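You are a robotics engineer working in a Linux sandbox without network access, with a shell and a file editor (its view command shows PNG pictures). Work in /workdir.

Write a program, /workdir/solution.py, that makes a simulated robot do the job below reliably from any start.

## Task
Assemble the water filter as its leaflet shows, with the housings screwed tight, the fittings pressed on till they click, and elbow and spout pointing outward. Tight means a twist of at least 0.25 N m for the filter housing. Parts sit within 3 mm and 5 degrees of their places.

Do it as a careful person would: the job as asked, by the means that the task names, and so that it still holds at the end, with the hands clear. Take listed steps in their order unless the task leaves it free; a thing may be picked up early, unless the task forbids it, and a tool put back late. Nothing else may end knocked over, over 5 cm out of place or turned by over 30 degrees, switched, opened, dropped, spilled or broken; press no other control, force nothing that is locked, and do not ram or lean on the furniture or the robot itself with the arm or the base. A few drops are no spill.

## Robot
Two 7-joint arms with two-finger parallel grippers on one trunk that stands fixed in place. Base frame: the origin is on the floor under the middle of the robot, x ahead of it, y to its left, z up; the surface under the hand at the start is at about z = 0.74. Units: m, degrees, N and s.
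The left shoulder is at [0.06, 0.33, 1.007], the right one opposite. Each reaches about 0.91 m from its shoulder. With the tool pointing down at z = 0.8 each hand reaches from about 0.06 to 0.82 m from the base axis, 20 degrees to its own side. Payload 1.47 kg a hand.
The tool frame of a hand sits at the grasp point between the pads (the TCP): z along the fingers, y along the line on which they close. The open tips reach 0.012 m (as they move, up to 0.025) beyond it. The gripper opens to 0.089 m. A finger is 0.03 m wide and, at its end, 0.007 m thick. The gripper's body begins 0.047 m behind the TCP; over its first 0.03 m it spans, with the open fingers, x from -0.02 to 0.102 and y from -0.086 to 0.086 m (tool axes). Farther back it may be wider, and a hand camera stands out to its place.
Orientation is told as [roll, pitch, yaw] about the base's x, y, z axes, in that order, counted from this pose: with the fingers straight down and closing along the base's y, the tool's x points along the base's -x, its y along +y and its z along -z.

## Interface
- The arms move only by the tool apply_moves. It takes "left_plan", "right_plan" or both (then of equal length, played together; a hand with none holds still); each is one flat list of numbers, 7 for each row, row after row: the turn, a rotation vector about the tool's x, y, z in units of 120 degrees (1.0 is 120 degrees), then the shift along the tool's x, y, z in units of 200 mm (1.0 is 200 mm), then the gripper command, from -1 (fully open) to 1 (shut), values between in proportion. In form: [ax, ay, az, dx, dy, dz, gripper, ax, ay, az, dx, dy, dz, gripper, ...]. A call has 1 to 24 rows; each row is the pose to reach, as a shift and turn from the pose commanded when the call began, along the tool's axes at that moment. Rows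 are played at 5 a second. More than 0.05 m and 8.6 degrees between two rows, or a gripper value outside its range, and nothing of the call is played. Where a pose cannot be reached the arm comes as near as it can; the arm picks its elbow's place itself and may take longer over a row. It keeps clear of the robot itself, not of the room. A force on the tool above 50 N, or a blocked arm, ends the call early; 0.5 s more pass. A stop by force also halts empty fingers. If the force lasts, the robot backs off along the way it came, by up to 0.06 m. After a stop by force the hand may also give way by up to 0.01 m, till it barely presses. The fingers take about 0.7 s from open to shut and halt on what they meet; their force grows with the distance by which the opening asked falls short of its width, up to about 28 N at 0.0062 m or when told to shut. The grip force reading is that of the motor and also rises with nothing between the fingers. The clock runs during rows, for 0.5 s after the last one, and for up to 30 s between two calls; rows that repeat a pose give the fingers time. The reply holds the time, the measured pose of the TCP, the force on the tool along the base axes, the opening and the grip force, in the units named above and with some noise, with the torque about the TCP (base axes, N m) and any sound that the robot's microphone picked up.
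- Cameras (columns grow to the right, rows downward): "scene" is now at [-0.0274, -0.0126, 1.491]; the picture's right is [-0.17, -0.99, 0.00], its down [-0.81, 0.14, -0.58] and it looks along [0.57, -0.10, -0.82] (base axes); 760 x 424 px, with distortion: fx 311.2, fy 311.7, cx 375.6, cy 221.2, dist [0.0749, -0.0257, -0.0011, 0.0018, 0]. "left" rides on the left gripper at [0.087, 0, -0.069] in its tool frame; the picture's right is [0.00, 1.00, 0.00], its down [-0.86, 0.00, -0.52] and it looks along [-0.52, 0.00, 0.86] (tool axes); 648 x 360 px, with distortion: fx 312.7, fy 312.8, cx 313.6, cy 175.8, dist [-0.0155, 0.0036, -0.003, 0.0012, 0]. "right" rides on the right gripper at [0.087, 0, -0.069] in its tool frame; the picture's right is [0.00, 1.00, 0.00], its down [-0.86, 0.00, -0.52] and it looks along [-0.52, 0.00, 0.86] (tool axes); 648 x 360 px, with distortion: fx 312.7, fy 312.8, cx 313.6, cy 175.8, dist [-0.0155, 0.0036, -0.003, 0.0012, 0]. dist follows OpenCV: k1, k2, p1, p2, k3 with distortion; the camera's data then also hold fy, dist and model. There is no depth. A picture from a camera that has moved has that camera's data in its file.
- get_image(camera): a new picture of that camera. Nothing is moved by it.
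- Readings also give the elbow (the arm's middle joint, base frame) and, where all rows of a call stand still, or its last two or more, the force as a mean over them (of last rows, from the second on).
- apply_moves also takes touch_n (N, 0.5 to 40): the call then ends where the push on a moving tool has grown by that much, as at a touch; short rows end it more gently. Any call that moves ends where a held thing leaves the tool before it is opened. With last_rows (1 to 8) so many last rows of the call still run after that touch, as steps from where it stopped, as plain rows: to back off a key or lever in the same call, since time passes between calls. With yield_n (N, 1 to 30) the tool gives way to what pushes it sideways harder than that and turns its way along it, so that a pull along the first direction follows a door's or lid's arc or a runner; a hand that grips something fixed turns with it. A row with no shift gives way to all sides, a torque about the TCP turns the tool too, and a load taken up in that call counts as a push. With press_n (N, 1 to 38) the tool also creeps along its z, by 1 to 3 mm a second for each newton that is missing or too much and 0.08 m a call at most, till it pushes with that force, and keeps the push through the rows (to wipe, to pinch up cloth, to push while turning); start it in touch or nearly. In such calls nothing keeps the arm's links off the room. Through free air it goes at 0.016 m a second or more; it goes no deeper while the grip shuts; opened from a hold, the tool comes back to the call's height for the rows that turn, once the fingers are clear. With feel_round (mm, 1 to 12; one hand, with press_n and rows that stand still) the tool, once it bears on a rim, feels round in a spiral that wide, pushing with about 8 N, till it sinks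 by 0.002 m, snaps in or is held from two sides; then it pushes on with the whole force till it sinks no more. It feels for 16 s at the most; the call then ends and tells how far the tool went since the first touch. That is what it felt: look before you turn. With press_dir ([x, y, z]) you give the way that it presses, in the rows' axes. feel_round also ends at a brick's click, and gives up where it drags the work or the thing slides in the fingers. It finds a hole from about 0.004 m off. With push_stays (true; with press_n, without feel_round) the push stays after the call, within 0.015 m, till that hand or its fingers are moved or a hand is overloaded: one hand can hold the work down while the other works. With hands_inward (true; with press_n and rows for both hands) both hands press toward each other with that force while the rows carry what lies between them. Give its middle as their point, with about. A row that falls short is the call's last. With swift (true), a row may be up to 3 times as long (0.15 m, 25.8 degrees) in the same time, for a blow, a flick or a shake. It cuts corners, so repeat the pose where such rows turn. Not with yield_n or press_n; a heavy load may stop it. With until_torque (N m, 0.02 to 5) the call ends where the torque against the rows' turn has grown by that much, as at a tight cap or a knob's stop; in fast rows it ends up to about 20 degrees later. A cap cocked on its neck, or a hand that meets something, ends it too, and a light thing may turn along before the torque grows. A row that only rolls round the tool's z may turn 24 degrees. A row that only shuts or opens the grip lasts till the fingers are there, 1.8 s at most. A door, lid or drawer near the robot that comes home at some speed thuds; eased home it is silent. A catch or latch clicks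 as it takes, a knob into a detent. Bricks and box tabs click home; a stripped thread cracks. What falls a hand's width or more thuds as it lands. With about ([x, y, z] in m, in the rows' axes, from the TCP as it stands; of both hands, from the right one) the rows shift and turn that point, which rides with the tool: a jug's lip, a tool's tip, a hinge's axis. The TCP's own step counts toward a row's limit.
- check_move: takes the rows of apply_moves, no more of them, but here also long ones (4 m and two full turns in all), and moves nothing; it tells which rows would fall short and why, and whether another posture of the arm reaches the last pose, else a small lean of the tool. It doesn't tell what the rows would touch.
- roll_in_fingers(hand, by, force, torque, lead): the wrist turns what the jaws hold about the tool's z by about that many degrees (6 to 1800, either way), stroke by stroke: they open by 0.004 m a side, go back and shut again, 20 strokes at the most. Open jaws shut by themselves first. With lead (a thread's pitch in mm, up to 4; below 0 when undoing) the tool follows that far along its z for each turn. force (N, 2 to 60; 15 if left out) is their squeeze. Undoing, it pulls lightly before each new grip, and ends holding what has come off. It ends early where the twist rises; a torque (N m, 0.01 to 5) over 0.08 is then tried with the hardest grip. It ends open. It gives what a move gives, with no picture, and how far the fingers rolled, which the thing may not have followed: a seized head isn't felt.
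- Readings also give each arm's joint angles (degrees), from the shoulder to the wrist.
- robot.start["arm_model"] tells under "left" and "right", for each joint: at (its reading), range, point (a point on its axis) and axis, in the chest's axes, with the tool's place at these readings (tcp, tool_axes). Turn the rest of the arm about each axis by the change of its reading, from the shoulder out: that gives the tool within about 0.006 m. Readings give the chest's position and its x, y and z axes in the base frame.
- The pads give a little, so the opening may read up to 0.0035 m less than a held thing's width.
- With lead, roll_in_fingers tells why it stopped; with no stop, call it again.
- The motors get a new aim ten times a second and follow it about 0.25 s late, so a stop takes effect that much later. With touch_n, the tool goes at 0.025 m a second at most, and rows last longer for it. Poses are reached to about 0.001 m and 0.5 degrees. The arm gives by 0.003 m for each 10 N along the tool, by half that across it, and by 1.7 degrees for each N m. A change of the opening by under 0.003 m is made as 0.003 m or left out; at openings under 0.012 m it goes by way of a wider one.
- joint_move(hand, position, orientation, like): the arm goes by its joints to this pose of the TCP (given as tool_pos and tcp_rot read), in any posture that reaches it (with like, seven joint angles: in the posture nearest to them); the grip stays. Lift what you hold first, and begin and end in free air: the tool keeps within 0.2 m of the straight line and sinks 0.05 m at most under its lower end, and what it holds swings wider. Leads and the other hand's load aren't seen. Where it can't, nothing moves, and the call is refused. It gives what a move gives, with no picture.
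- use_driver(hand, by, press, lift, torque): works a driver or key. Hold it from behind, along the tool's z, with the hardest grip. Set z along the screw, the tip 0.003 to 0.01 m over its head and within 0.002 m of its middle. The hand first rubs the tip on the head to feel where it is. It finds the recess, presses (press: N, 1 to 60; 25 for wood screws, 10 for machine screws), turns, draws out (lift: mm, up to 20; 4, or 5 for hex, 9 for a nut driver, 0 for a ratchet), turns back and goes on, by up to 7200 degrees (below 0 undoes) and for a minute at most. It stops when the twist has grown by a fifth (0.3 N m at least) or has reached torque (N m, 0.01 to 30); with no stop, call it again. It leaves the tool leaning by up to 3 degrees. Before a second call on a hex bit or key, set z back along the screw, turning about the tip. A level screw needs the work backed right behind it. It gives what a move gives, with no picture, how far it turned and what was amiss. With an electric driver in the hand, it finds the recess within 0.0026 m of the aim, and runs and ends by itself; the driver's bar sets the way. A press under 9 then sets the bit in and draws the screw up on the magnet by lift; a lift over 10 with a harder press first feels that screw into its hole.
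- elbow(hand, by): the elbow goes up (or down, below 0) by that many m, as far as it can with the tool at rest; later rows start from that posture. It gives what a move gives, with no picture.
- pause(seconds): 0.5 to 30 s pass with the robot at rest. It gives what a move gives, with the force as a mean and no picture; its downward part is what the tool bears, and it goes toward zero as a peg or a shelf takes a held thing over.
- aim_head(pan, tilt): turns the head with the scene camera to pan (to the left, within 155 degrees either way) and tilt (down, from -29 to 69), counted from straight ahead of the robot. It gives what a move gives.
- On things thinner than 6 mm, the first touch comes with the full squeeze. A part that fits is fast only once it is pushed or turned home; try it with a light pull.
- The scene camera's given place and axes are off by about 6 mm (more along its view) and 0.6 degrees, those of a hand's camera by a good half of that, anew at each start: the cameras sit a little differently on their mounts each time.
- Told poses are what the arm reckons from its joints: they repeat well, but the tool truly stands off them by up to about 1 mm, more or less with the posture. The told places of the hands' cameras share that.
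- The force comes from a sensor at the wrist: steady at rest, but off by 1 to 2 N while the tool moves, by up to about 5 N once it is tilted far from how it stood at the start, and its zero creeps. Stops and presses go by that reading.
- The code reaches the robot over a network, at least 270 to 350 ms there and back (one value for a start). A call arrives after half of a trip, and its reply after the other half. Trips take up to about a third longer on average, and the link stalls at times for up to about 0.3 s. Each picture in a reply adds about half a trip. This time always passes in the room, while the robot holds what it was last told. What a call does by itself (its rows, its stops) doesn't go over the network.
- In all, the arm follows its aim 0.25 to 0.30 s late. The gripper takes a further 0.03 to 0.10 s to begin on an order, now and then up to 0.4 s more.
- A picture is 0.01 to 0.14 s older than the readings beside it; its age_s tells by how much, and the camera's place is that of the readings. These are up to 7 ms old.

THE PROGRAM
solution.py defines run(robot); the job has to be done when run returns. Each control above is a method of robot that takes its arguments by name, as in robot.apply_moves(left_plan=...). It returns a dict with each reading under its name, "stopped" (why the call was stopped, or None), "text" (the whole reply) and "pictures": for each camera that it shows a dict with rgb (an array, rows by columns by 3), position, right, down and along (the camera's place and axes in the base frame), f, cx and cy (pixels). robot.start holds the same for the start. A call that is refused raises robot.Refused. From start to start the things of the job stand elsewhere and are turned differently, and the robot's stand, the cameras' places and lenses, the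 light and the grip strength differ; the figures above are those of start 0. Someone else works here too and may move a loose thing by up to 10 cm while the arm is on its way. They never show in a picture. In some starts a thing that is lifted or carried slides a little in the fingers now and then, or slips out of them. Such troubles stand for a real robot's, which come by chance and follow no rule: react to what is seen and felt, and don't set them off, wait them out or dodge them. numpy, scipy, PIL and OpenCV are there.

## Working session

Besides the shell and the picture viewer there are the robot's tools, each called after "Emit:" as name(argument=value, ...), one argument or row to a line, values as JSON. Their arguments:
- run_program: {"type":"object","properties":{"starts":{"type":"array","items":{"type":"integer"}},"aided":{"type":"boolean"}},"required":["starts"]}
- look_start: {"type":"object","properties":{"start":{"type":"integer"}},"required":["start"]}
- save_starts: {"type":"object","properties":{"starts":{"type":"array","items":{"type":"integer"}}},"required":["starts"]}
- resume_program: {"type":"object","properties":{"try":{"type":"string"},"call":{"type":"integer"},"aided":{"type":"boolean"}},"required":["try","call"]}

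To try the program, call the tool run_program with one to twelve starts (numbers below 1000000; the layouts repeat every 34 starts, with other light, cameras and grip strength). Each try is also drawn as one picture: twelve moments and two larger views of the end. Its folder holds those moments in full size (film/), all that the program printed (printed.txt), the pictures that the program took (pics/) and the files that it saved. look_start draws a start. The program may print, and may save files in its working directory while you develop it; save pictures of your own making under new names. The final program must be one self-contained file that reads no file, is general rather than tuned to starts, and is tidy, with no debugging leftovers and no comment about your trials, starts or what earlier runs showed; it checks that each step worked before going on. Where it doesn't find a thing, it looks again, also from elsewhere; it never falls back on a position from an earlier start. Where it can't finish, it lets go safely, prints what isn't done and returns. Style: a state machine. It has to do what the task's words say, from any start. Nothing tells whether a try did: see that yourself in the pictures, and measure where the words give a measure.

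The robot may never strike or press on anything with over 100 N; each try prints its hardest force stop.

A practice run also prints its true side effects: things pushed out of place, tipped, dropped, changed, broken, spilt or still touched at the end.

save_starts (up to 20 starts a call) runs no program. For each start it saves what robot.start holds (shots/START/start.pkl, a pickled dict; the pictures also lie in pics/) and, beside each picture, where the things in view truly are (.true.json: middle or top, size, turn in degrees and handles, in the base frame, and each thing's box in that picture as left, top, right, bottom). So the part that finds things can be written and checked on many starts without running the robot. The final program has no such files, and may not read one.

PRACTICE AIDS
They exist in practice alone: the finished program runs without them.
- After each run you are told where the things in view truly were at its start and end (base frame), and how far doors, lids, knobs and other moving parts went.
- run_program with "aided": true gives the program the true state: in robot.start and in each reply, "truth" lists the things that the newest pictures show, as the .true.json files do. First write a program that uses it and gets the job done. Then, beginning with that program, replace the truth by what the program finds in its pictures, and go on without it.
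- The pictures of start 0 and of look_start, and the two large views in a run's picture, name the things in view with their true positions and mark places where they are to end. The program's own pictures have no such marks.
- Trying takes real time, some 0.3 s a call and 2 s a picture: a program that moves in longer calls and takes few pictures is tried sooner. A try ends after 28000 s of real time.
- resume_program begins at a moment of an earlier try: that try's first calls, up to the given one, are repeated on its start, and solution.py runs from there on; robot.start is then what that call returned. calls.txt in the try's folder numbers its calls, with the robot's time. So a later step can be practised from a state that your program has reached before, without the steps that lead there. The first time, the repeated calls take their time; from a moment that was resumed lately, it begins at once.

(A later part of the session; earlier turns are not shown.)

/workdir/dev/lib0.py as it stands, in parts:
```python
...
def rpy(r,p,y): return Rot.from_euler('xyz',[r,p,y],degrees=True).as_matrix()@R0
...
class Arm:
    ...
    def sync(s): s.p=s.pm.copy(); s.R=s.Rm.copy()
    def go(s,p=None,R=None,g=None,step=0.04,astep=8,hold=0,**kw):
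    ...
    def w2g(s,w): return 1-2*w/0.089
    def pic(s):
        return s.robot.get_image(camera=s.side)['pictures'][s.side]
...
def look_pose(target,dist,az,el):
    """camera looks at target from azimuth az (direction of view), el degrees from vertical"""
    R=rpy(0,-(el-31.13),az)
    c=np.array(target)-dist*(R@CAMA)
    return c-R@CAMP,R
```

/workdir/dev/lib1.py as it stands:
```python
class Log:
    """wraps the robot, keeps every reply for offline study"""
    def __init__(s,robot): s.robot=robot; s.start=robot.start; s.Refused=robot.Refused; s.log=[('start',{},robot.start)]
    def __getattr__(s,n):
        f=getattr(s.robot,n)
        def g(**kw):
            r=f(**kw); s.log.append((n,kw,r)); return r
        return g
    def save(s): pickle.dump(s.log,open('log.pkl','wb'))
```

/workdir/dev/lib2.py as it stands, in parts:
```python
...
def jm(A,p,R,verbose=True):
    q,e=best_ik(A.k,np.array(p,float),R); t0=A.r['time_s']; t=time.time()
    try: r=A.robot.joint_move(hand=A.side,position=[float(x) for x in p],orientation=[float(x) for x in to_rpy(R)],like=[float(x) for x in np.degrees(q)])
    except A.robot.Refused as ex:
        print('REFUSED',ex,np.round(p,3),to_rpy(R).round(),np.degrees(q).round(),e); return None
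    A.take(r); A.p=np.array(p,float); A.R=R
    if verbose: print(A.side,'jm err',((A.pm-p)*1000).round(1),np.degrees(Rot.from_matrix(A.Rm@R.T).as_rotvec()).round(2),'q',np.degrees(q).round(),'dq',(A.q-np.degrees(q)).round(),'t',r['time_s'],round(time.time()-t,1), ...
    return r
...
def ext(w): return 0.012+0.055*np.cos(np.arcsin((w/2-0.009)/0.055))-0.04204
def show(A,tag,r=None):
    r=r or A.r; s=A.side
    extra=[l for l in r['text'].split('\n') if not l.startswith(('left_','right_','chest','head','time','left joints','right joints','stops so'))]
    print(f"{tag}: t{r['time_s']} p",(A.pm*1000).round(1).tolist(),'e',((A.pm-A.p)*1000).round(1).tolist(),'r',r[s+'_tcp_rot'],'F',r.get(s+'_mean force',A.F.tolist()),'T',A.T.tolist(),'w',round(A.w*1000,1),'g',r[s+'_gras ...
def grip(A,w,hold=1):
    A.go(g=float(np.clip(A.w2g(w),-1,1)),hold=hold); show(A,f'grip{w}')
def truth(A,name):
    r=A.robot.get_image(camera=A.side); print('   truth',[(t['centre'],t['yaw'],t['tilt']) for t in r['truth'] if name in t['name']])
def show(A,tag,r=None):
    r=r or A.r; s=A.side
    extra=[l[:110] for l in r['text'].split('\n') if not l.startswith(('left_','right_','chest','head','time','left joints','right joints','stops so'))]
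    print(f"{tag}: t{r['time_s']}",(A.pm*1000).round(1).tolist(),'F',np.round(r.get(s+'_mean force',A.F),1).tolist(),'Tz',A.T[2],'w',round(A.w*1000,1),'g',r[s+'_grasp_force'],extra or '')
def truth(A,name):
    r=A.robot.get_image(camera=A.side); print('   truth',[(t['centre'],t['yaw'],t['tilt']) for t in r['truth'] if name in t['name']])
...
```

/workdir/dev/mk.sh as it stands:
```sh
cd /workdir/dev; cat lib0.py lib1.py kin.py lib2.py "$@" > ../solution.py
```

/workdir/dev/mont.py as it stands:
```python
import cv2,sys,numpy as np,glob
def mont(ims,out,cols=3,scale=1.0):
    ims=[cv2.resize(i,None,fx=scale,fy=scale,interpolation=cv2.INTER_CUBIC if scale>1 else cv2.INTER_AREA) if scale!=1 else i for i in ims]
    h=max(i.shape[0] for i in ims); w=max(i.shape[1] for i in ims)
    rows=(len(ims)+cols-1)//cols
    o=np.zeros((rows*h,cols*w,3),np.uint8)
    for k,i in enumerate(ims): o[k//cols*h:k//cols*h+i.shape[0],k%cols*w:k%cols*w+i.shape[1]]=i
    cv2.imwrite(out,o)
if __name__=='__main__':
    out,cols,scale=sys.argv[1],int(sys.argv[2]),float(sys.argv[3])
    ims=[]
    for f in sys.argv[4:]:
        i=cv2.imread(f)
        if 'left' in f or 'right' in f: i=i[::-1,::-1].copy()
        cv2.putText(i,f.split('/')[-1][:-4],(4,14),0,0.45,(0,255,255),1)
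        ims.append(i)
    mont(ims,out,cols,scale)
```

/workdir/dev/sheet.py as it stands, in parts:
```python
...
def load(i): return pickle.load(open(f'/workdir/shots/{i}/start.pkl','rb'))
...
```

View /workdir/view/a.png

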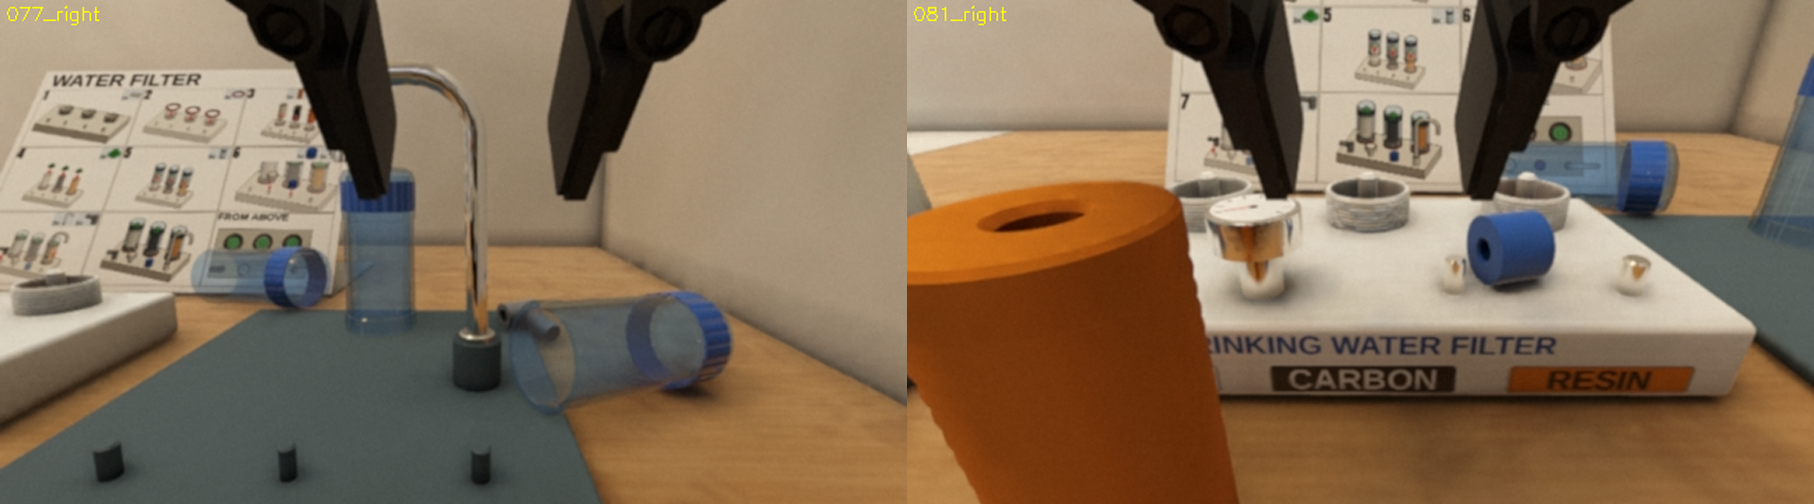

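```bash
cd /workdir
cat > dev/e9.py <<'EOF'
def Rz(a): return Rot.from_euler('z',a,degrees=True).as_matrix()
def body(robot,L,Rr):
    A=Rr; print(A.q)
    def regrip(back):
        A.go(g=A.w2g(0.066),hold=1); A.go(R=Rz(back/2)@A.R,astep=23); A.go(R=Rz(back/2)@A.R,astep=23); A.go(g=1,hold=1)
    regrip(20); print(A.q)
    tot=0
    for k in range(3):
        for j in range(2):
            r=A.go(A.p-[0,0,0.002*150/360],R=Rz(-150)@A.R,astep=15,until_torque=0.2); tot+=150
            show(A,'turn %d'%tot); print('    ',A.T,A.q.round(),A.r['right_tcp_rot'])
        regrip(300)
    truth(L,'hous')
    for k in range(22):
        d=20 if abs(A.T[2])<0.03 else 5
        r=A.go(A.p-[0,0,0.002*d/360],R=Rz(-d)@A.R,astep=5,hold=2); tot+=d
        show(A,'turn %d'%tot); print('    ',A.T,A.r['right_tcp_rot'])
        if abs(A.T[2])>0.9: break
    truth(L,'hous'); truth(L,'base')
    A.go(g=A.w2g(0.066),hold=1); A.go(A.p+[0,0,0.06])
EOF
sh dev/mk.sh e9.py
```

```text
(no output)
```

Emit:
resume_program(
  try="010_start31",
  call=45,
  aided=true,
)

```text
start 31: the program ran to its end; ended at 196 s after 47 calls; force stops 0; side effects: none; picture: runs/012_start31/film.png
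truly, at the start (base frame, m): filter base middle [0.57, 0.005, 0.771], turned -90.0 degrees; sealing ring middle [0.47, 0.392, 0.758], turned -90.0 degrees; sediment cartridge middle [0.63, 0.308, 0.798], turned 67.0 degrees; cartridge plug middle [0.555, 0.375, 0.765], turned -90.0 degrees; sealing ring middle [0.47, 0.305, 0.758], turned -90.0 degrees; carbon cartridge middle [0.377, 0.33, 0.79], turned 46.0 degrees; cartridge plug middle [0.555, 0.305, 0.765], turned -90.0 degrees; sealing ring middle [0.47, 0.218, 0.758], turned -90.0 degrees; resin cartridge middle [0.428, 0.049, 0.79], turned 2.0 degrees; cartridge plug middle [0.677, 0.16, 0.755], turned 176.0 degrees; filter housing middle [0.547, -0.455, 0.772], turned -90.0 degrees; filter housing middle [0.65, -0.295, 0.81], turned -90.0 degrees; filter housing middle [0.719, -0.168, 0.772], turned -17.0 degrees; inlet elbow middle [0.642, -0.411, 0.755], turned 30.0 degrees; pressure gauge middle [0.465, -0.295, 0.765], turned -90.0 degrees; flow knob middle [0.452, -0.042, 0.752], turned -151.0 degrees
truly, at the end (base frame, m): filter base middle [0.568, 0.006, 0.771], turned -92.0 degrees; sealing ring middle [0.47, 0.392, 0.758], turned -90.0 degrees; sediment cartridge middle [0.63, 0.308, 0.798], turned 67.0 degrees; cartridge plug middle [0.555, 0.375, 0.765], turned -90.0 degrees; sealing ring middle [0.47, 0.305, 0.758], turned -90.0 degrees; carbon cartridge middle [0.377, 0.33, 0.79], turned 46.0 degrees; cartridge plug middle [0.597, -0.083, 0.879], turned -92.0 degrees; sealing ring middle [0.597, -0.082, 0.778], turned -92.0 degrees; resin cartridge middle [0.597, -0.083, 0.826], turned 0.0 degrees; cartridge plug middle [0.677, 0.16, 0.755], turned 176.0 degrees; filter housing middle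 [0.547, -0.455, 0.772], turned -90.0 degrees; filter housing middle [0.597, -0.082, 0.843], turned -107.0 degrees; filter housing middle [0.719, -0.168, 0.772], turned -17.0 degrees; inlet elbow middle [0.642, -0.411, 0.755], turned 30.0 degrees; pressure gauge middle [0.465, -0.295, 0.765], turned -90.0 degrees; flow knob middle [0.452, -0.042, 0.752], turned -151.0 degrees
12 -0.01] [0.0, 0.0, -4.9]
turn 945: t162.8 [602.4, -82.7, 899.5] F [-1.8, -2.5, 1.5] Tz 0.0 w 55.6 g 27.9 
     [ 0.   -0.27  0.  ] [-0.2, 0.1, -25.0]
turn 965: t164.9 [601.8, -83.2, 899.4] F [-1.8, -3.5, 1.7] Tz -0.01 w 55.1 g 27.5 
     [ 0.02 -0.04 -0.01] [-0.2, -0.1, -45.1]
turn 985: t167.0 [601.4, -83.5, 899.2] F [-2.7, -5.0, 2.1] Tz 0.01 w 55.1 g 27.4 
     [-0.26 -0.15  0.01] [-0.2, 0.0, -65.0]
turn 1005: t169.0 [601.0, -83.6, 899.0] F [-5.6, -6.0, 1.9] Tz 0.04 w 55.1 g 27.5 
     [ 0.09 -0.23  0.04] [-0.2, -0.2, -84.7]
turn 1010: t170.5 [600.9, -83.6, 899.0] F [-5.2, -5.3, 2.0] Tz 0.04 w 55.1 g 27.7 
     [-0.08 -0.15  0.04] [-0.2, -0.2, -89.9]
turn 1015: t171.9 [600.8, -83.6, 898.9] F [-5.0, -5.5, 1.9] Tz -0.01 w 55.1 g 27.8 
     [-0.17  0.02 -0.01] [-0.2, -0.2, -94.9]
turn 1035: t174.0 [600.5, -83.5, 898.8] F [-3.7, -5.4, 2.0] Tz 0.04 w 55.1 g 27.7 
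     [0.06 0.03 0.04] [-0.1, -0.2, -115.0]
turn 1040: t175.5 [600.5, -83.4, 899.1] F [-4.0, -5.4, 2.1] Tz -0.03 w 55.1 g 28.2 
     [ 0.02  0.18 -0.03] [-0.1, -0.2, -119.9]
turn 1045: t177.0 [600.4, -83.3, 899.1] F [-4.0, -5.4, 2.1] Tz 0.02 w 55.1 g 27.8 
     [-0.24  0.09  0.02] [-0.1, -0.2, -125.3]
turn 1065: t179.0 [600.3, -83.1, 899.0] F [-6.3, -5.9, 2.5] Tz -0.05 w 55.1 g 27.8 
     [ 0.04 -0.06 -0.05] [-0.1, -0.3, -144.8]
turn 1070: t180.7 [600.6, -82.9, 898.9] F [-2.5, -3.9, 1.3] Tz 0.01 w 55.1 g 28.4 
     [-0.21  0.14  0.01] [-0.1, -0.3, -150.1]
turn 1090: t182.7 [600.4, -82.6, 898.6] F [-5.3, -5.3, 2.0] Tz 0.67 w 55.1 g 27.6 
     [0.45 0.21 0.67] [0.0, -0.3, -169.3]
turn 1095: t184.2 [600.6, -82.5, 898.6] F [-4.5, -5.8, 1.9] Tz 0.86 w 55.6 g 28.0 
     [-0.11  0.23  0.86] [0.1, -0.3, -173.3]
turn 1100: t185.6 [602.2, -82.5, 898.2] F [2.7, -3.0, 0.2] Tz 0.55 w 55.9 g 27.9 
     [-0.42  0.    0.55] [0.2, 0.3, -179.0]
turn 1105: t187.1 [602.6, -82.7, 898.2] F [1.8, -4.1, 0.3] Tz 0.53 w 55.9 g 27.8 
     [-0.01 -0.08  0.53] [0.4, 0.3, 176.1]
turn 1110: t188.5 [602.9, -83.1, 898.7] F [1.4, -4.6, 0.6] Tz 0.29 w 55.6 g 27.6 
     [-0.5  -0.15  0.29] [0.1, 0.4, 171.1]
turn 1115: t190.0 [602.7, -83.4, 898.7] F [1.6, -4.7, 0.3] Tz 0.71 w 55.6 g 25.9 
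     [ 0.13 -0.07  0.71] [0.2, 0.4, 166.5]
turn 1120: t191.5 [601.2, -83.5, 898.6] F [-0.4, -5.3, 1.1] Tz 0.92 w 55.1 g 27.0 
     [ 0.58 -0.32  0.92] [0.3, 0.2, 161.6]
   truth [([0.547, -0.455, 0.772], -90.0, 94), ([0.598, -0.082, 0.843], -106.0, 0), ([0.719, -0.168, 0.772], -17.0, 86)]
   truth [([0.568, 0.006, 0.771], -92.0, 0)]
105.20335984230042
```

```bash
cd /workdir && head -22 runs/012_start31/printed.txt | cut -c1-200
```

```text
[  14.4   28.    12.6   90.4   -6.6   62.5 -151.3]
[  11.6   28.3   16.2   90.3   -8.6   62.7 -170.1]
turn 150: t117.5 [601.7, -82.4, 904.1] F [-0.5, -0.2, 3.0] Tz 0.02 w 55.6 g 28.0 
     [ 0.02 -0.03  0.02] [ 31.  28.  -8.  91.   4.  62. -28.] [0.0, -0.1, -130.2]
turn 300: t120.3 [601.9, -81.8, 903.3] F [0.7, 0.5, 0.9] Tz -0.05 w 55.6 g 27.3 
     [-0.01 -0.03 -0.05] [ 51.  31. -33.  90.  18.  64. 113.] [0.0, 0.0, 79.9]
turn 450: t131.6 [602.0, -82.3, 901.9] F [-0.1, -0.2, 0.4] Tz -0.05 w 55.9 g 27.8 
     [ 0.04  0.   -0.05] [ 31.  28.  -8.  91.   4.  62. -28.] [-0.1, 0.0, -130.0]
turn 600: t134.9 [602.1, -82.4, 901.2] F [-0.4, -0.1, 0.7] Tz -0.02 w 55.9 g 27.9 
     [-0.02 -0.05 -0.02] [ 50.  31. -33.  90.  18.  64. 114.] [0.0, 0.0, 79.8]
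turn 750: t145.5 [601.9, -82.0, 900.7] F [2.2, -0.7, 0.3] Tz -0.05 w 55.1 g 26.9 
     [ 0.11  0.09 -0.05] [ 31.  28.  -8.  91.   4.  62. -28.] [0.0, 0.0, -130.1]
turn 900: t148.6 [601.3, -82.5, 899.9] F [-5.0, -2.4, 1.4] Tz 0.0 w 55.1 g 27.2 
     [-0.1  -0.21  0.  ] [ 50.  31. -33.  91.  18.  63. 113.] [0.0, -0.1, 79.8]
   truth [([0.547, -0.455, 0.772], -90.0, 94), ([0.601, -0.082, 0.844], 90.0, 0), ([0.719, -0.168, 0.772], -17.0, 86)]
turn 905: t158.7 [602.5, -82.2, 899.9] F [-0.1, -0.0, 0.7] Tz 0.0 w 55.6 g 27.3 
     [-0.89  0.02  0.  ] [0.1, 0.0, 14.8]
turn 925: t160.7 [602.5, -82.5, 899.7] F [-0.1, -0.5, 0.9] Tz -0.01 w 55.6 g 28.4 
     [ 0.67 -0.12 -0.01] [0.0, 0.0, -4.9]
turn 945: t162.8 [602.4, -82.7, 899.5] F [-1.8, -2.5, 1.5] Tz 0.0 w 55.6 g 27.9 
     [ 0.   -0.27  0.  ] [-0.2, 0.1, -25.0]
turn 965: t164.9 [601.8, -83.2, 899.4] F [-1.8, -3.5, 1.7] Tz -0.01 w 55.1 g 27.5 
```

```bash
cd /workdir
cat > dev/e10.py <<'EOF'
def fit(A,src,dst,z,zbot,w,name,D,D2,zc):
    off=z-zbot
    A.go([*src,1.0],R=D,g=A.w2g(w+0.016),hold=1); A.go([*src,z],hold=1,step=0.03); grip(A,0.0); A.go([*src,z+0.035],step=0.01); show(A,'lift'); A.go([*src,zc]); truth(A,name)
    if D2 is not D: 
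        A.go(R=Rot.from_euler('z',90,degrees=True).as_matrix()@D,astep=20); A.go(R=D2,astep=20)
    A.go([*dst,zc]); A.go([*dst,0.796+off],hold=2); A.pic()
    A.go([*dst,0.77+off],touch_n=3); show(A,'touch'); print('bottom',A.pm[2]-off)
    r=A.go(hold=3,press_n=10,feel_round=5); show(A,'feel %.1f'%((A.pm[2]-off)*1000)); print(r['text'][-300:])
    for F in (18,24,30,36):
        r=A.go(hold=8,press_n=F); show(A,'press%d %.1f'%(F,(A.pm[2]-off)*1000))
        if 'snap' in r['text']: break
    r=A.go(hold=2); show(A,'rest')
    grip(A,w+0.016); A.sync(); A.go(A.p+[0,0,0.06],hold=1); show(A,'up'); A.sync(); truth(A,name)
def body(robot,L,Rr):
    jm(L,[0.36,0.38,1.1],rpy(0,0,0),0)
    D=rpy(0,0,-90); A=Rr
    jm(A,[0.452,-0.042,1.0],rpy(0,0,0),0)
    D0=rpy(0,0,0)
    fit(A,(0.452,-0.042),(0.522,-0.0315),0.748+ext(0.028),0.740,0.028,'knob',D0,D0,0.9)
    jm(A,[0.555,-0.365,1.0],D,0)
    fit(A,(0.555,-0.365),(0.522,-0.1015),0.882,0.750,0.010,'spout',D,rpy(0,0,90),0.96)
    p,R=look_pose([0.52,-0.1,0.82],0.25,0,75); A.go(A.p+[0,0,0.05]); jm(A,p,R,0); A.pic()
    jm(A,[0.602,0.005,0.95],D0,0); A.go(g=A.w2g(0.065)); A.go([0.602,0.005,0.803],hold=1); grip(A,0)
    A.go([0.602,-0.035,0.803],step=0.01); show(A,'drag');  A.go([0.66,-0.06,0.803],R=rpy(0,0,10),step=0.01); show(A,'drag'); grip(A,0.065); A.go(A.p+[0,0,0.15])
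EOF
sh dev/mk.sh e10.py
```

```text
(no output)
```

Emit:
run_program(
  starts=[31],
  aided=true,
)

```text
start 31: the program ran to its end; ended at 136 s after 54 calls; force stops 0; side effects: none; picture: runs/013_start31/film.png
truly, at the start (base frame, m): filter base middle [0.57, 0.005, 0.771], turned -90.0 degrees; sealing ring middle [0.47, 0.392, 0.758], turned -90.0 degrees; sediment cartridge middle [0.63, 0.308, 0.798], turned 67.0 degrees; cartridge plug middle [0.555, 0.375, 0.765], turned -90.0 degrees; sealing ring middle [0.47, 0.305, 0.758], turned -90.0 degrees; carbon cartridge middle [0.377, 0.33, 0.79], turned 46.0 degrees; cartridge plug middle [0.555, 0.305, 0.765], turned -90.0 degrees; sealing ring middle [0.47, 0.218, 0.758], turned -90.0 degrees; resin cartridge middle [0.428, 0.049, 0.79], turned 2.0 degrees; cartridge plug middle [0.677, 0.16, 0.755], turned 176.0 degrees; filter housing middle [0.547, -0.455, 0.772], turned -90.0 degrees; filter housing middle [0.65, -0.295, 0.81], turned -90.0 degrees; filter housing middle [0.719, -0.168, 0.772], turned -17.0 degrees; inlet elbow middle [0.642, -0.411, 0.755], turned 30.0 degrees; pressure gauge middle [0.465, -0.295, 0.765], turned -90.0 degrees; flow knob middle [0.452, -0.042, 0.752], turned -151.0 degrees
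truly, at the end (base frame, m): filter base middle [0.609, -0.05, 0.771], turned -94.0 degrees; sealing ring middle [0.47, 0.392, 0.758], turned -90.0 degrees; sediment cartridge middle [0.63, 0.308, 0.798], turned 67.0 degrees; cartridge plug middle [0.555, 0.375, 0.765], turned -90.0 degrees; sealing ring middle [0.47, 0.305, 0.758], turned -90.0 degrees; carbon cartridge middle [0.377, 0.33, 0.79], turned 46.0 degrees; cartridge plug middle [0.555, 0.305, 0.765], turned -90.0 degrees; sealing ring middle [0.47, 0.218, 0.758], turned -90.0 degrees; resin cartridge middle [0.428, 0.049, 0.79], turned 2.0 degrees; cartridge plug middle [0.677, 0.16, 0.755], turned 176.0 degrees; filter housing middle [0.545, -0.462, 0.772], turned -94.0 degrees; filter housing middle [0.654, -0.314, 0.81], turned -94.0 degrees; filter housing middle [0.732, -0.178, 0.768], turned -8.0 degrees; pressure gauge middle [0.47, -0.301, 0.765], turned -94.0 degrees; flow knob middle [0.406, -0.042, 0.754], turned -90.0 degrees; filter spout middle [0.519, -0.146, 0.866], turned 171.0 degrees
8.3 
lift: t67.0 [555.1, -365.5, 917.0] F [-0.2, 0.0, -0.6] Tz 0.0 w 12.0 g 27.4 
   truth []
touch: t81.4 [522.4, -101.9, 923.8] F [0.0, -0.3, 0.7] Tz 0.0 w 12.0 g 28.2 ['hardest press of base, trunk or arm so far: 62 N', 'stopped in row 1 (right hand): the force on the tool changed by as much as was asked; the commanded pose now l']
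bottom 0.7918
feel 778.6: t98.8 [517.4, -100.2, 910.6] F [0.3, -0.2, 7.2] Tz -0.01 w 12.0 g 28.2 ['the right tool went since the first touch: [-0.0052, 0.0014, -0.0131]', 'hardest press of base, trunk or arm so far: 62 N', 'stopped in row 4 (right hand): it sank and bears again, or is held from two sides; the commanded pose is now t']
-0.0002, 1.0071]
chest axes: [[1.0, 0.0, 0.0], [0.0, 1.0, 0.0], [0.0, 0.0, 1.0]]
head pan, tilt: [-9.7, 54.6]
hardest press of base, trunk or arm so far: 62 N
stops so far: 2
stopped in row 4 (right hand): it sank and bears again, or is held from two sides; the commanded pose is now the measured one
press18 777.9: t101.4 [518.1, -99.1, 909.9] F [-3.4, -4.1, 15.7] Tz -0.02 w 12.0 g 27.9 ['hardest press of base, trunk or arm so far: 62 N']
press24 776.8: t104.1 [519.2, -98.6, 908.8] F [-3.4, -3.8, 22.2] Tz -0.03 w 12.0 g 28.1 ['hardest press of base, trunk or arm so far: 62 N']
press30 776.0: t106.8 [520.2, -98.2, 908.0] F [-3.1, -4.3, 28.0] Tz -0.02 w 12.0 g 28.2 ['hardest press of base, trunk or arm so far: 62 N']
press36 773.9: t109.4 [521.0, -97.4, 905.9] F [-3.2, -5.4, 34.2] Tz -0.01 w 12.0 g 27.9 ['hardest press of base, trunk or arm so far: 62 N']
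rest: t110.9 [521.0, -97.4, 905.9] F [-3.3, -5.4, 36.2] Tz 0.0 w 12.0 g 27.7 ['hardest press of base, trunk or arm so far: 62 N']
grip0.026000000000000002: t113.7 [521.3, -97.2, 909.2] F [-0.1, -0.0, 0.7] Tz -0.01 w 26.0 g 0.1 ['hardest press of base, trunk or arm so far: 62 N']
up: t115.1 [517.9, -100.5, 946.2] F [0.2, -0.1, 0.4] Tz -0.01 w 26.0 g 0.2 ['hardest press of base, trunk or arm so far: 62 N']
   truth []
grip0: t128.4 [602.6, 2.0, 803.4] F [-1.3, -2.7, 1.6] Tz 0.01 w 45.2 g 27.3 ['hardest press of base, trunk or arm so far: 62 N']
drag: t130.0 [599.2, -27.1, 803.3] F [-0.5, 9.0, 0.5] Tz -0.35 w 45.2 g 28.4 ['hardest press of base, trunk or arm so far: 62 N']
drag: t132.3 [653.2, -49.7, 801.4] F [-9.2, 7.3, 7.1] Tz -0.3 w 46.3 g 27.9 ['hardest press of base, trunk or arm so far: 62 N']
grip0.065: t134.2 [653.8, -50.2, 801.3] F [-0.3, 0.1, 0.3] Tz -0.01 w 65.3 g 0.0 ['hardest press of base, trunk or arm so far: 62 N']
112.73389029502869
```

```bash
cd /workdir && head -24 runs/013_start31/printed.txt | cut -c1-230; ls runs/013_start31/pics | grep png; python3 dev/mont.py view/a.png 2 1.0 $(ls runs/013_start31/pics/*right.png | tail -n +2 | tail -6)
```

```text
grip0.0: t15.5 [452.1, -41.6, 772.5] F [-0.1, 0.2, 0.0] Tz 0.0 w 27.6 g 28.1 
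lift: t17.1 [452.0, -42.3, 807.4] F [-0.1, -0.1, -0.2] Tz 0.0 w 27.6 g 28.1 
   truth [([0.415, -0.041, 0.77], -95.0, 87)]
touch: t24.1 [521.9, -31.6, 814.2] F [-0.3, -0.3, 1.2] Tz 0.01 w 0.0 g 22.5 ['stopped in row 1 (right hand): the force on the tool changed by as much as was asked; the commanded pose now l']
bottom 0.7814677442494834
feel 781.4: t41.6 [523.0, -35.9, 814.1] F [0.6, 0.8, 7.9] Tz -0.01 w 0.0 g 23.5 ['the right tool went since the first touch: [0.0007, -0.0045, -0.0001]']
w: [0.1978, -0.2229, 1.2479]
right joints allow a turn about the tool's z of: [360.0, -60.0]
the right tool went since the first touch: [0.0007, -0.0045, -0.0001]
chest position: [-0.0, 0.0001, 1.007]
chest axes: [[1.0, 0.0, 0.0001], [0.0, 1.0, 0.0], [-0.0001, 0.0, 1.0]]
head pan, tilt: [-9.7, 54.6]
press18 781.2: t44.2 [523.0, -35.9, 813.9] F [-2.9, -1.4, 17.5] Tz 0.01 w 0.0 g 22.6 
press24 781.2: t46.9 [523.1, -35.9, 813.9] F [-5.7, -3.3, 23.6] Tz 0.03 w 0.0 g 22.6 
press30 781.1: t49.5 [523.1, -35.9, 813.8] F [-8.5, -5.1, 29.4] Tz 0.04 w 0.0 g 22.5 
press36 781.1: t52.2 [523.2, -35.9, 813.8] F [-11.5, -7.1, 35.8] Tz 0.06 w 0.0 g 22.4 
rest: t53.6 [523.2, -35.9, 813.8] F [-12.0, -7.5, 37.1] Tz 0.06 w 0.0 g 23.0 
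grip0.044: t56.1 [523.5, -37.5, 814.0] F [0.1, 0.0, 0.7] Tz -0.01 w 43.7 g 0.1 
up: t57.7 [519.8, -36.3, 852.0] F [0.1, 0.3, 0.3] Tz 0.0 w 43.7 g 0.1 
   truth [([0.406, -0.042, 0.754], -90.0, 89)]
grip0.0: t65.4 [552.6, -365.4, 881.6] F [-3.7, -0.3, 1.8] Tz -0.02 w 12.0 g 28.3 
lift: t67.0 [555.1, -365.5, 917.0] F [-0.2, 0.0, -0.6] Tz 0.0 w 12.0 g 27.4 
   truth []
touch: t81.4 [522.4, -101.9, 923.8] F [0.0, -0.3, 0.7] Tz 0.0 w 12.0 g 28.2 ['hardest press of base, trunk or arm so far: 62 N', 'stopped in row 1 (right hand): the force on the tool changed by as much as was asked; the commanded 
000_left.png
000_right.png
000_scene.png
010_right.png
014_right.png
029_right.png
037_right.png
044_right.png
057_right.png
061_right.png
```

View /workdir/view/a.png

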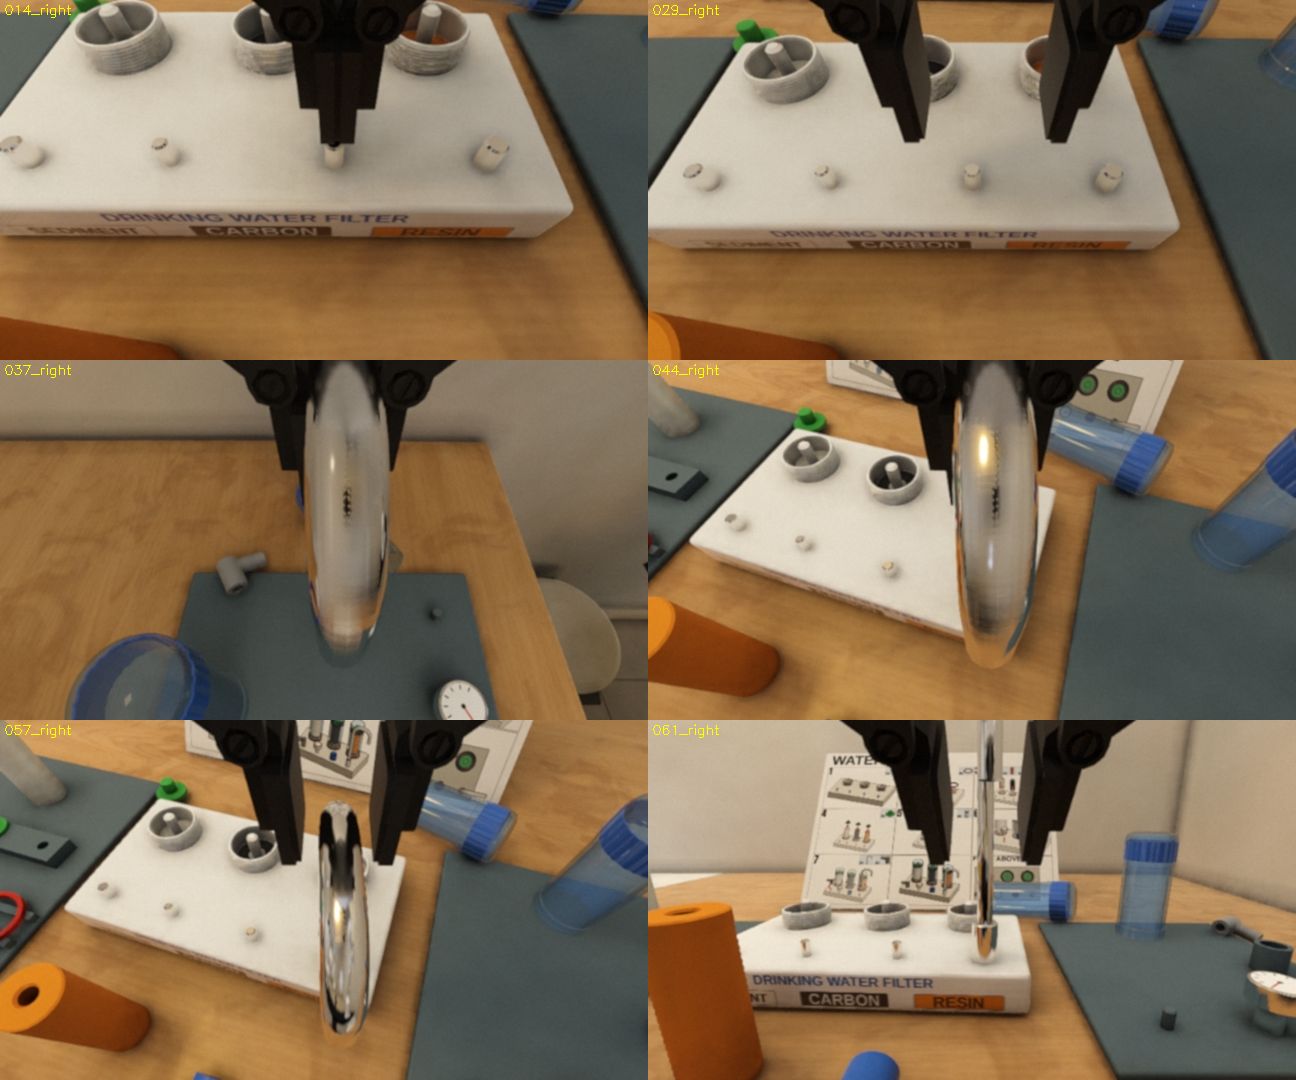

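```bash
cd /workdir && python3 - <<'EOF'
import pickle
L=pickle.load(open('runs/013_start31/log.pkl','rb'))
for i,(n,kw,r) in enumerate(L):
    if n=='get_image' or not (4<=i<=9 or 24<=i<=33): continue
    ex=[l[:200] for l in r['text'].split('\n') if not l.startswith(('left','right_','chest','head','time','stops so','right joints'))]
    print(i,n,r['time_s'],r.get('right_tool_pos'),r['right_tcp_rot'],r['right_grip_width'],r['right_elbow'],r['right_joint angles'],ex)
print(L[5][2].keys())
EOF
```

```text
4 apply_moves 13.8 [0.4517, -0.0423, 0.773] [0.0, 0.1, 0.1] 0.0439 [0.1731, -0.222, 1.2599] [47.2, 21.7, -10.9, 124.8, 7.3, 34.2, -149.1] []
5 apply_moves 15.5 [0.4521, -0.0416, 0.7725] [0.0, 0.1, 0.1] 0.0276 [0.1741, -0.222, 1.2599] [47.3, 21.8, -10.9, 124.7, 7.3, 34.2, -149.1] []
6 apply_moves 17.1 [0.452, -0.0423, 0.8074] [0.0, 0.1, 0.1] 0.0276 [0.16, -0.237, 1.2721] [47.4, 17.2, -11.3, 124.2, 5.4, 39.1, -147.7] []
7 apply_moves 18.6 [0.4514, -0.0422, 0.9002] [0.0, 0.1, 0.1] 0.0273 [0.128, -0.2709, 1.2909] [47.0, 7.5, -11.1, 119.5, 1.9, 53.2, -145.2] []
9 apply_moves 19.9 [0.4613, -0.0413, 0.8995] [0.0, 0.2, 0.1] 0.0 [0.1351, -0.266, 1.2882] [46.5, 9.2, -11.2, 117.5, 2.4, 53.7, -146.1] ['stopped in row 1 (right hand): the held thing left the tool; the commanded pose is now the measured one']
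24 apply_moves 63.9 [0.5549, -0.3652, 0.8818] [-0.1, 0.1, -90.0] 0.0255 [0.1661, -0.335, 1.2849] [-0.9, 10.8, -3.3, 118.4, 0.9, 51.0, -94.7] []
25 apply_moves 65.4 [0.5526, -0.3654, 0.8816] [-0.9, 0.0, -90.0] 0.012 [0.1671, -0.335, 1.2848] [-0.9, 10.9, -3.3, 118.1, 0.8, 51.9, -94.6] []
26 apply_moves 67.0 [0.5551, -0.3655, 0.917] [-0.1, 0.0, -89.9] 0.012 [0.1528, -0.335, 1.29] [-1.0, 8.0, -3.3, 115.8, 0.6, 56.3, -94.6] []
27 apply_moves 68.3 [0.5549, -0.365, 0.9598] [-0.1, 0.0, -89.9] 0.012 [0.14, -0.3338, 1.2942] [-1.0, 5.5, -3.2, 111.6, 0.4, 63.0, -94.4] []
29 apply_moves 73.2 [0.555, -0.3643, 0.9614] [0.1, -0.1, -5.4] 0.012 [0.153, -0.508, 1.2269] [-77.5, 41.8, 92.1, 108.8, -43.0, 77.3, -147.8] ['the right forearm leant on something, up to 31 N', 'hardest press of base, trunk or arm so far: 31 N', 'stopped in row 5 (right hand): the arm was blocked (forearm on something outside); the commanded pose is now the measured one']
30 apply_moves 75.2 [0.5541, -0.359, 0.9634] [-0.4, -0.3, 17.8] 0.012 [0.1569, -0.5191, 1.2153] [-77.0, 45.6, 94.7, 108.8, -46.7, 80.0, -168.0] ['the right forearm leant on something, up to 62 N', 'hardest press of base, trunk or arm so far: 62 N', 'stopped in row 2 (right hand): the arm was blocked; the commanded pose is now the measured one']
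31 apply_moves 78.0 [0.5225, -0.102, 0.9587] [-0.4, -0.3, 17.4] 0.012 [0.2339, -0.4151, 1.2331] [-41.8, 38.6, 85.5, 105.0, -40.5, 75.5, -143.0] ['the right forearm leant on something, up to 18 N', 'hardest press of base, trunk or arm so far: 62 N']
32 apply_moves 79.5 [0.5221, -0.1019, 0.9272] [-0.4, -0.3, 17.6] 0.012 [0.241, -0.417, 1.2269] [-40.9, 40.1, 82.7, 108.0, -42.8, 71.7, -141.8] ['hardest press of base, trunk or arm so far: 62 N']
dict_keys(['stopped', 'text', 'time_s', 'left_tool_pos', 'left_tcp_rot', 'left_contact_force', 'left_mean force', 'left_wrist_torque', 'left_grip_width', 'left_grasp_force', 'left_joint angles', 'left_elbow', 'right_tool_pos', 'right_tcp_rot', 'right_contact_force', 'right_mean force', 'right_wrist_torque', 'right_grip_width', 'right_grasp_force', 'right_joint angles', 'right_elbow', "right joints allow a turn about the tool's z of", 'chest position', 'chest axes', 'head pan, tilt', 'truth', 'pictures'])
```

View /workdir/runs/013_start31/film.png

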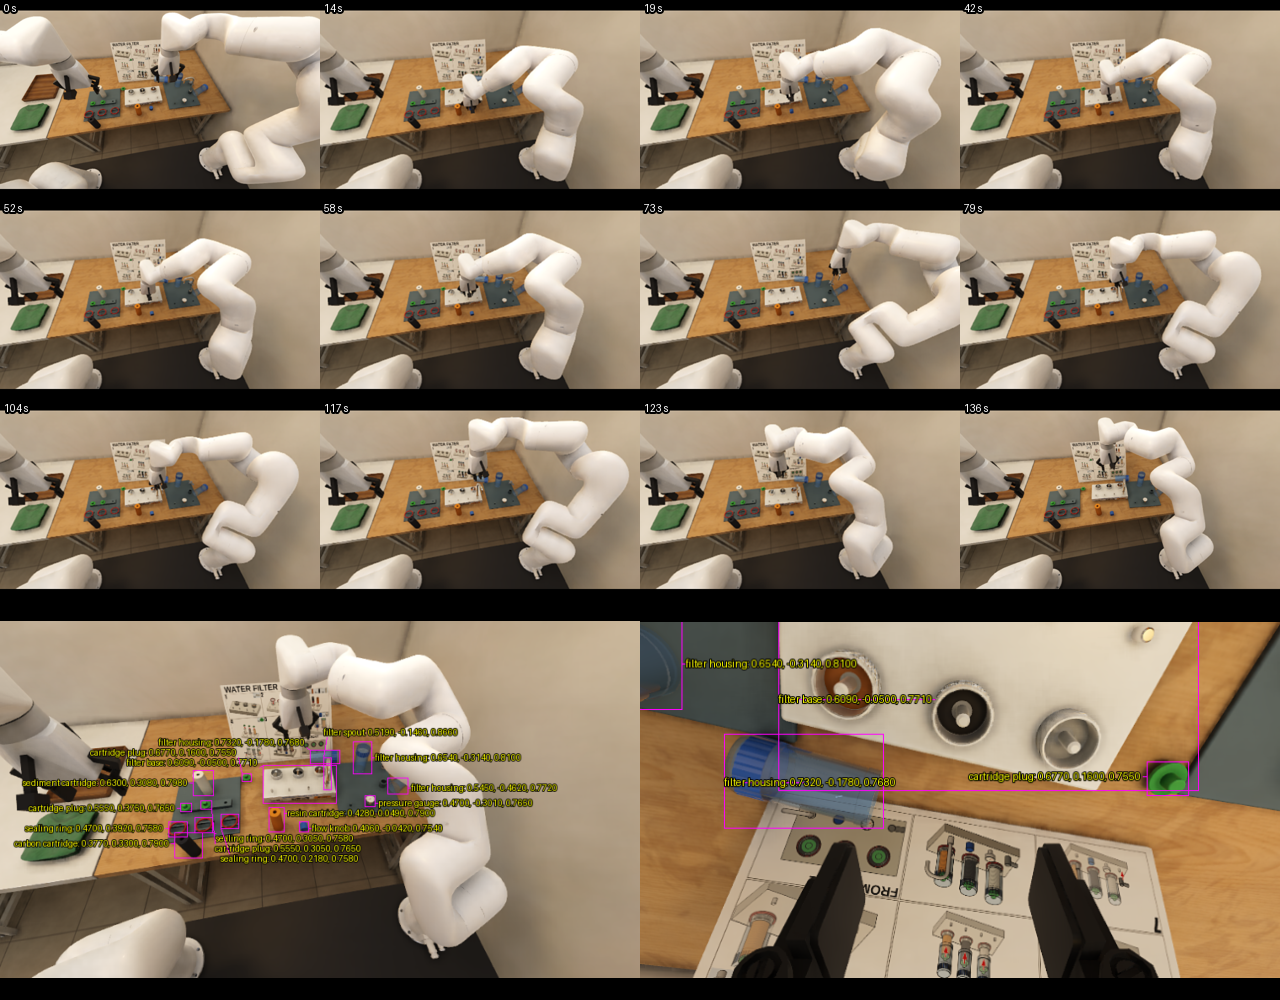

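```bash
cd /workdir
cat > dev/e11.py <<'EOF'
def fit(A,src,dst,z,zbot,w,name,D,D2,zc):
    off=z-zbot
    A.go([*src,1.0],R=D,g=A.w2g(w+0.016),hold=1); A.go([*src,z],hold=1,step=0.03); grip(A,0.0); A.go([*src,z+0.035],step=0.01); show(A,'lift'); A.go([*src,zc],step=0.02); show(A,'lift')
    jm(A,[*dst,zc],D2); A.go([*dst,0.796+off],hold=2)
    A.go([*dst,0.77+off],touch_n=3); show(A,'touch'); print('bottom',A.pm[2]-off)
    r=A.go(hold=3,press_n=10,feel_round=5); show(A,'feel %.1f'%((A.pm[2]-off)*1000))
    for F in (15,19,23,27,31,36):
        r=A.go(hold=6,press_n=F); show(A,'press%d %.1f'%(F,(A.pm[2]-off)*1000))
        if 'snap' in r['text']: break
    grip(A,w+0.016); A.sync(); A.go(A.p+[0,0,0.06],hold=1); show(A,'up'); A.sync()
def body(robot,L,Rr):
    jm(L,[0.36,0.38,1.1],rpy(0,0,0))
    D=rpy(0,0,-90); A=Rr
    jm(A,[0.452,-0.042,1.0],rpy(0,0,0))
    D0=rpy(0,0,0)
    fit(A,(0.452,-0.042),(0.522,-0.0315),0.748+ext(0.028),0.740,0.028,'knob',D0,D0,0.84)
    A.go(A.p+[0,0,0.1]); jm(A,[0.55,-0.365,1.0],D)
    fit(A,(0.550,-0.365),(0.520,-0.100),0.882,0.748,0.012,'spout',D,rpy(0,0,90),0.99)
    p,R=look_pose([0.52,-0.1,0.82],0.25,0,75); A.go(A.p+[0,0,0.07]); jm(A,p,R); A.pic()
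EOF
sh dev/mk.sh e11.py
```

```text
(no output)
```

Emit:
run_program(
  starts=[65],
  aided=true,
)

```text
start 65: the program ran to its end; ended at 84 s after 33 calls; force stops 0; side effects: none; picture: runs/014_start65/film.png
truly, at the start (base frame, m): filter base middle [0.57, 0.005, 0.771], turned -90.0 degrees; sealing ring middle [0.47, 0.392, 0.758], turned -90.0 degrees; sediment cartridge middle [0.63, 0.308, 0.798], turned 67.0 degrees; cartridge plug middle [0.555, 0.375, 0.765], turned -90.0 degrees; sealing ring middle [0.47, 0.305, 0.758], turned -90.0 degrees; carbon cartridge middle [0.377, 0.33, 0.79], turned 46.0 degrees; cartridge plug middle [0.555, 0.305, 0.765], turned -90.0 degrees; sealing ring middle [0.47, 0.218, 0.758], turned -90.0 degrees; resin cartridge middle [0.428, 0.049, 0.79], turned 2.0 degrees; cartridge plug middle [0.677, 0.16, 0.755], turned 176.0 degrees; filter housing middle [0.547, -0.455, 0.772], turned -90.0 degrees; filter housing middle [0.65, -0.295, 0.81], turned -90.0 degrees; filter housing middle [0.719, -0.168, 0.772], turned -17.0 degrees; inlet elbow middle [0.642, -0.411, 0.755], turned 30.0 degrees; pressure gauge middle [0.465, -0.295, 0.765], turned -90.0 degrees; flow knob middle [0.452, -0.042, 0.752], turned -151.0 degrees
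truly, at the end (base frame, m): filter base middle [0.57, 0.005, 0.771], turned -90.0 degrees; sealing ring middle [0.47, 0.392, 0.758], turned -90.0 degrees; sediment cartridge middle [0.63, 0.308, 0.798], turned 67.0 degrees; cartridge plug middle [0.555, 0.375, 0.765], turned -90.0 degrees; sealing ring middle [0.47, 0.305, 0.758], turned -90.0 degrees; carbon cartridge middle [0.377, 0.33, 0.79], turned 46.0 degrees; cartridge plug middle [0.555, 0.305, 0.765], turned -90.0 degrees; sealing ring middle [0.47, 0.218, 0.758], turned -90.0 degrees; resin cartridge middle [0.428, 0.049, 0.79], turned 2.0 degrees; cartridge plug middle [0.677, 0.16, 0.755], turned 176.0 degrees; filter housing middle [0.547, -0.455, 0.772], turned -90.0 degrees; filter housing middle [0.65, -0.295, 0.81], turned -90.0 degrees; filter housing middle [0.719, -0.168, 0.772], turned -17.0 degrees; inlet elbow middle [0.642, -0.411, 0.755], turned 30.0 degrees; pressure gauge middle [0.465, -0.295, 0.765], turned -90.0 degrees; flow knob middle [0.52, -0.03, 0.788], turned -152.0 degrees
39.8] F [0.0, -0.2, -0.3] Tz -0.01 w 27.6 g 28.0 
right jm err [ 0.2  0.3 -0.4] [-0.1  0.1  0.1] q [  33.   24.    0.  108.    0.   49. -147.] dq [-2.  0.  2. -0. -1.  0.  1.] t 19.6 1.2 None
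touch: t22.6 [522.2, -31.5, 822.1] F [0.0, 0.0, 0.3] Tz 0.0 w 27.6 g 28.3 ['stopped in row 1 (right hand): the force on the tool changed by as much as was asked; the commanded pose now l']
bottom 0.7893677442494834
feel 776.5: t30.9 [518.5, -29.7, 809.2] F [0.2, -0.8, 7.0] Tz 0.0 w 27.6 g 27.9 ['the right tool went since the first touch: [-0.0044, 0.0014, -0.0129]', 'stopped in row 4 (right hand): it sank and bears again, or is held from two sides; the commanded pose is now t']
press15 774.7: t33.1 [519.4, -29.7, 807.4] F [-4.4, -3.8, 13.1] Tz 0.02 w 27.6 g 28.0 ['heard: snap']
grip0.044: t35.4 [519.4, -29.7, 807.4] F [0.0, -0.1, -0.2] Tz 0.0 w 43.7 g 0.1 
up: t36.9 [519.1, -29.5, 860.0] F [-0.2, -0.1, -0.2] Tz 0.0 w 43.7 g 0.0 
right jm err [ 0.8  0.8 -0.3] [ 0.  -0.1 -0. ] q [ -4.   3.   0. 108.   0.  69. -94.] dq [ 4.  0. -4. -0.  0. -0. -0.] t 42.0 1.4 None
grip0.0: t47.9 [549.9, -365.0, 881.7] F [-0.1, 0.1, 0.0] Tz 0.0 w 12.0 g 27.9 
lift: t49.5 [549.6, -365.1, 917.3] F [0.0, 0.2, -0.8] Tz 0.0 w 12.0 g 28.4 
lift: t51.2 [549.5, -365.2, 989.5] F [0.0, -0.4, -1.3] Tz -0.01 w 12.0 g 27.9 
right jm err [0.3 0.5 0.4] [0.1 0.  0.2] q [ 27.   8.   0. 104.   0.  68. 117.] dq [-3.  0.  3. -0. -0.  0.  0.] t 56.4 3.8 None
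touch: t59.5 [519.8, -100.6, 923.8] F [-0.3, -0.2, -0.1] Tz 0.0 w 12.0 g 27.6 ['stopped in row 1 (right hand): the force on the tool changed by as much as was asked; the commanded pose now l']
bottom 0.7898
feel 777.2: t67.0 [518.3, -102.4, 911.2] F [-0.6, -0.5, 5.9] Tz -0.02 w 12.0 g 28.3 ['the right tool went since the first touch: [-0.0018, -0.0024, -0.0125]', 'stopped in row 4 (right hand): it sank and bears again, or is held from two sides; the commanded pose is now t']
press15 776.6: t69.3 [519.6, -102.2, 910.6] F [-2.1, -2.7, 12.1] Tz 0.01 w 12.0 g 28.3 
press19 776.5: t71.5 [519.9, -102.1, 910.5] F [-4.0, -3.8, 17.4] Tz 0.02 w 12.0 g 28.2 
press23 775.5: t73.8 [520.0, -102.4, 909.5] F [-6.2, -4.9, 21.4] Tz 0.05 w 12.0 g 27.6 ['heard: snap']
grip0.028: t76.1 [519.9, -102.7, 909.4] F [-0.2, -0.1, -0.3] Tz 0.0 w 28.1 g 0.0 
up: t77.6 [517.5, -102.3, 956.7] F [-0.1, -0.3, -0.3] Tz -0.01 w 28.1 g 0.0 
right jm err [-0.6 -0.1 -0.7] [0.07 0.17 0.37] q [ 42. -18.   0. 158. -80.  28. -68.] dq [-3. -0.  2.  0.  0. -1. -1.] t 83.5 2.4 None
65.76000237464905
```

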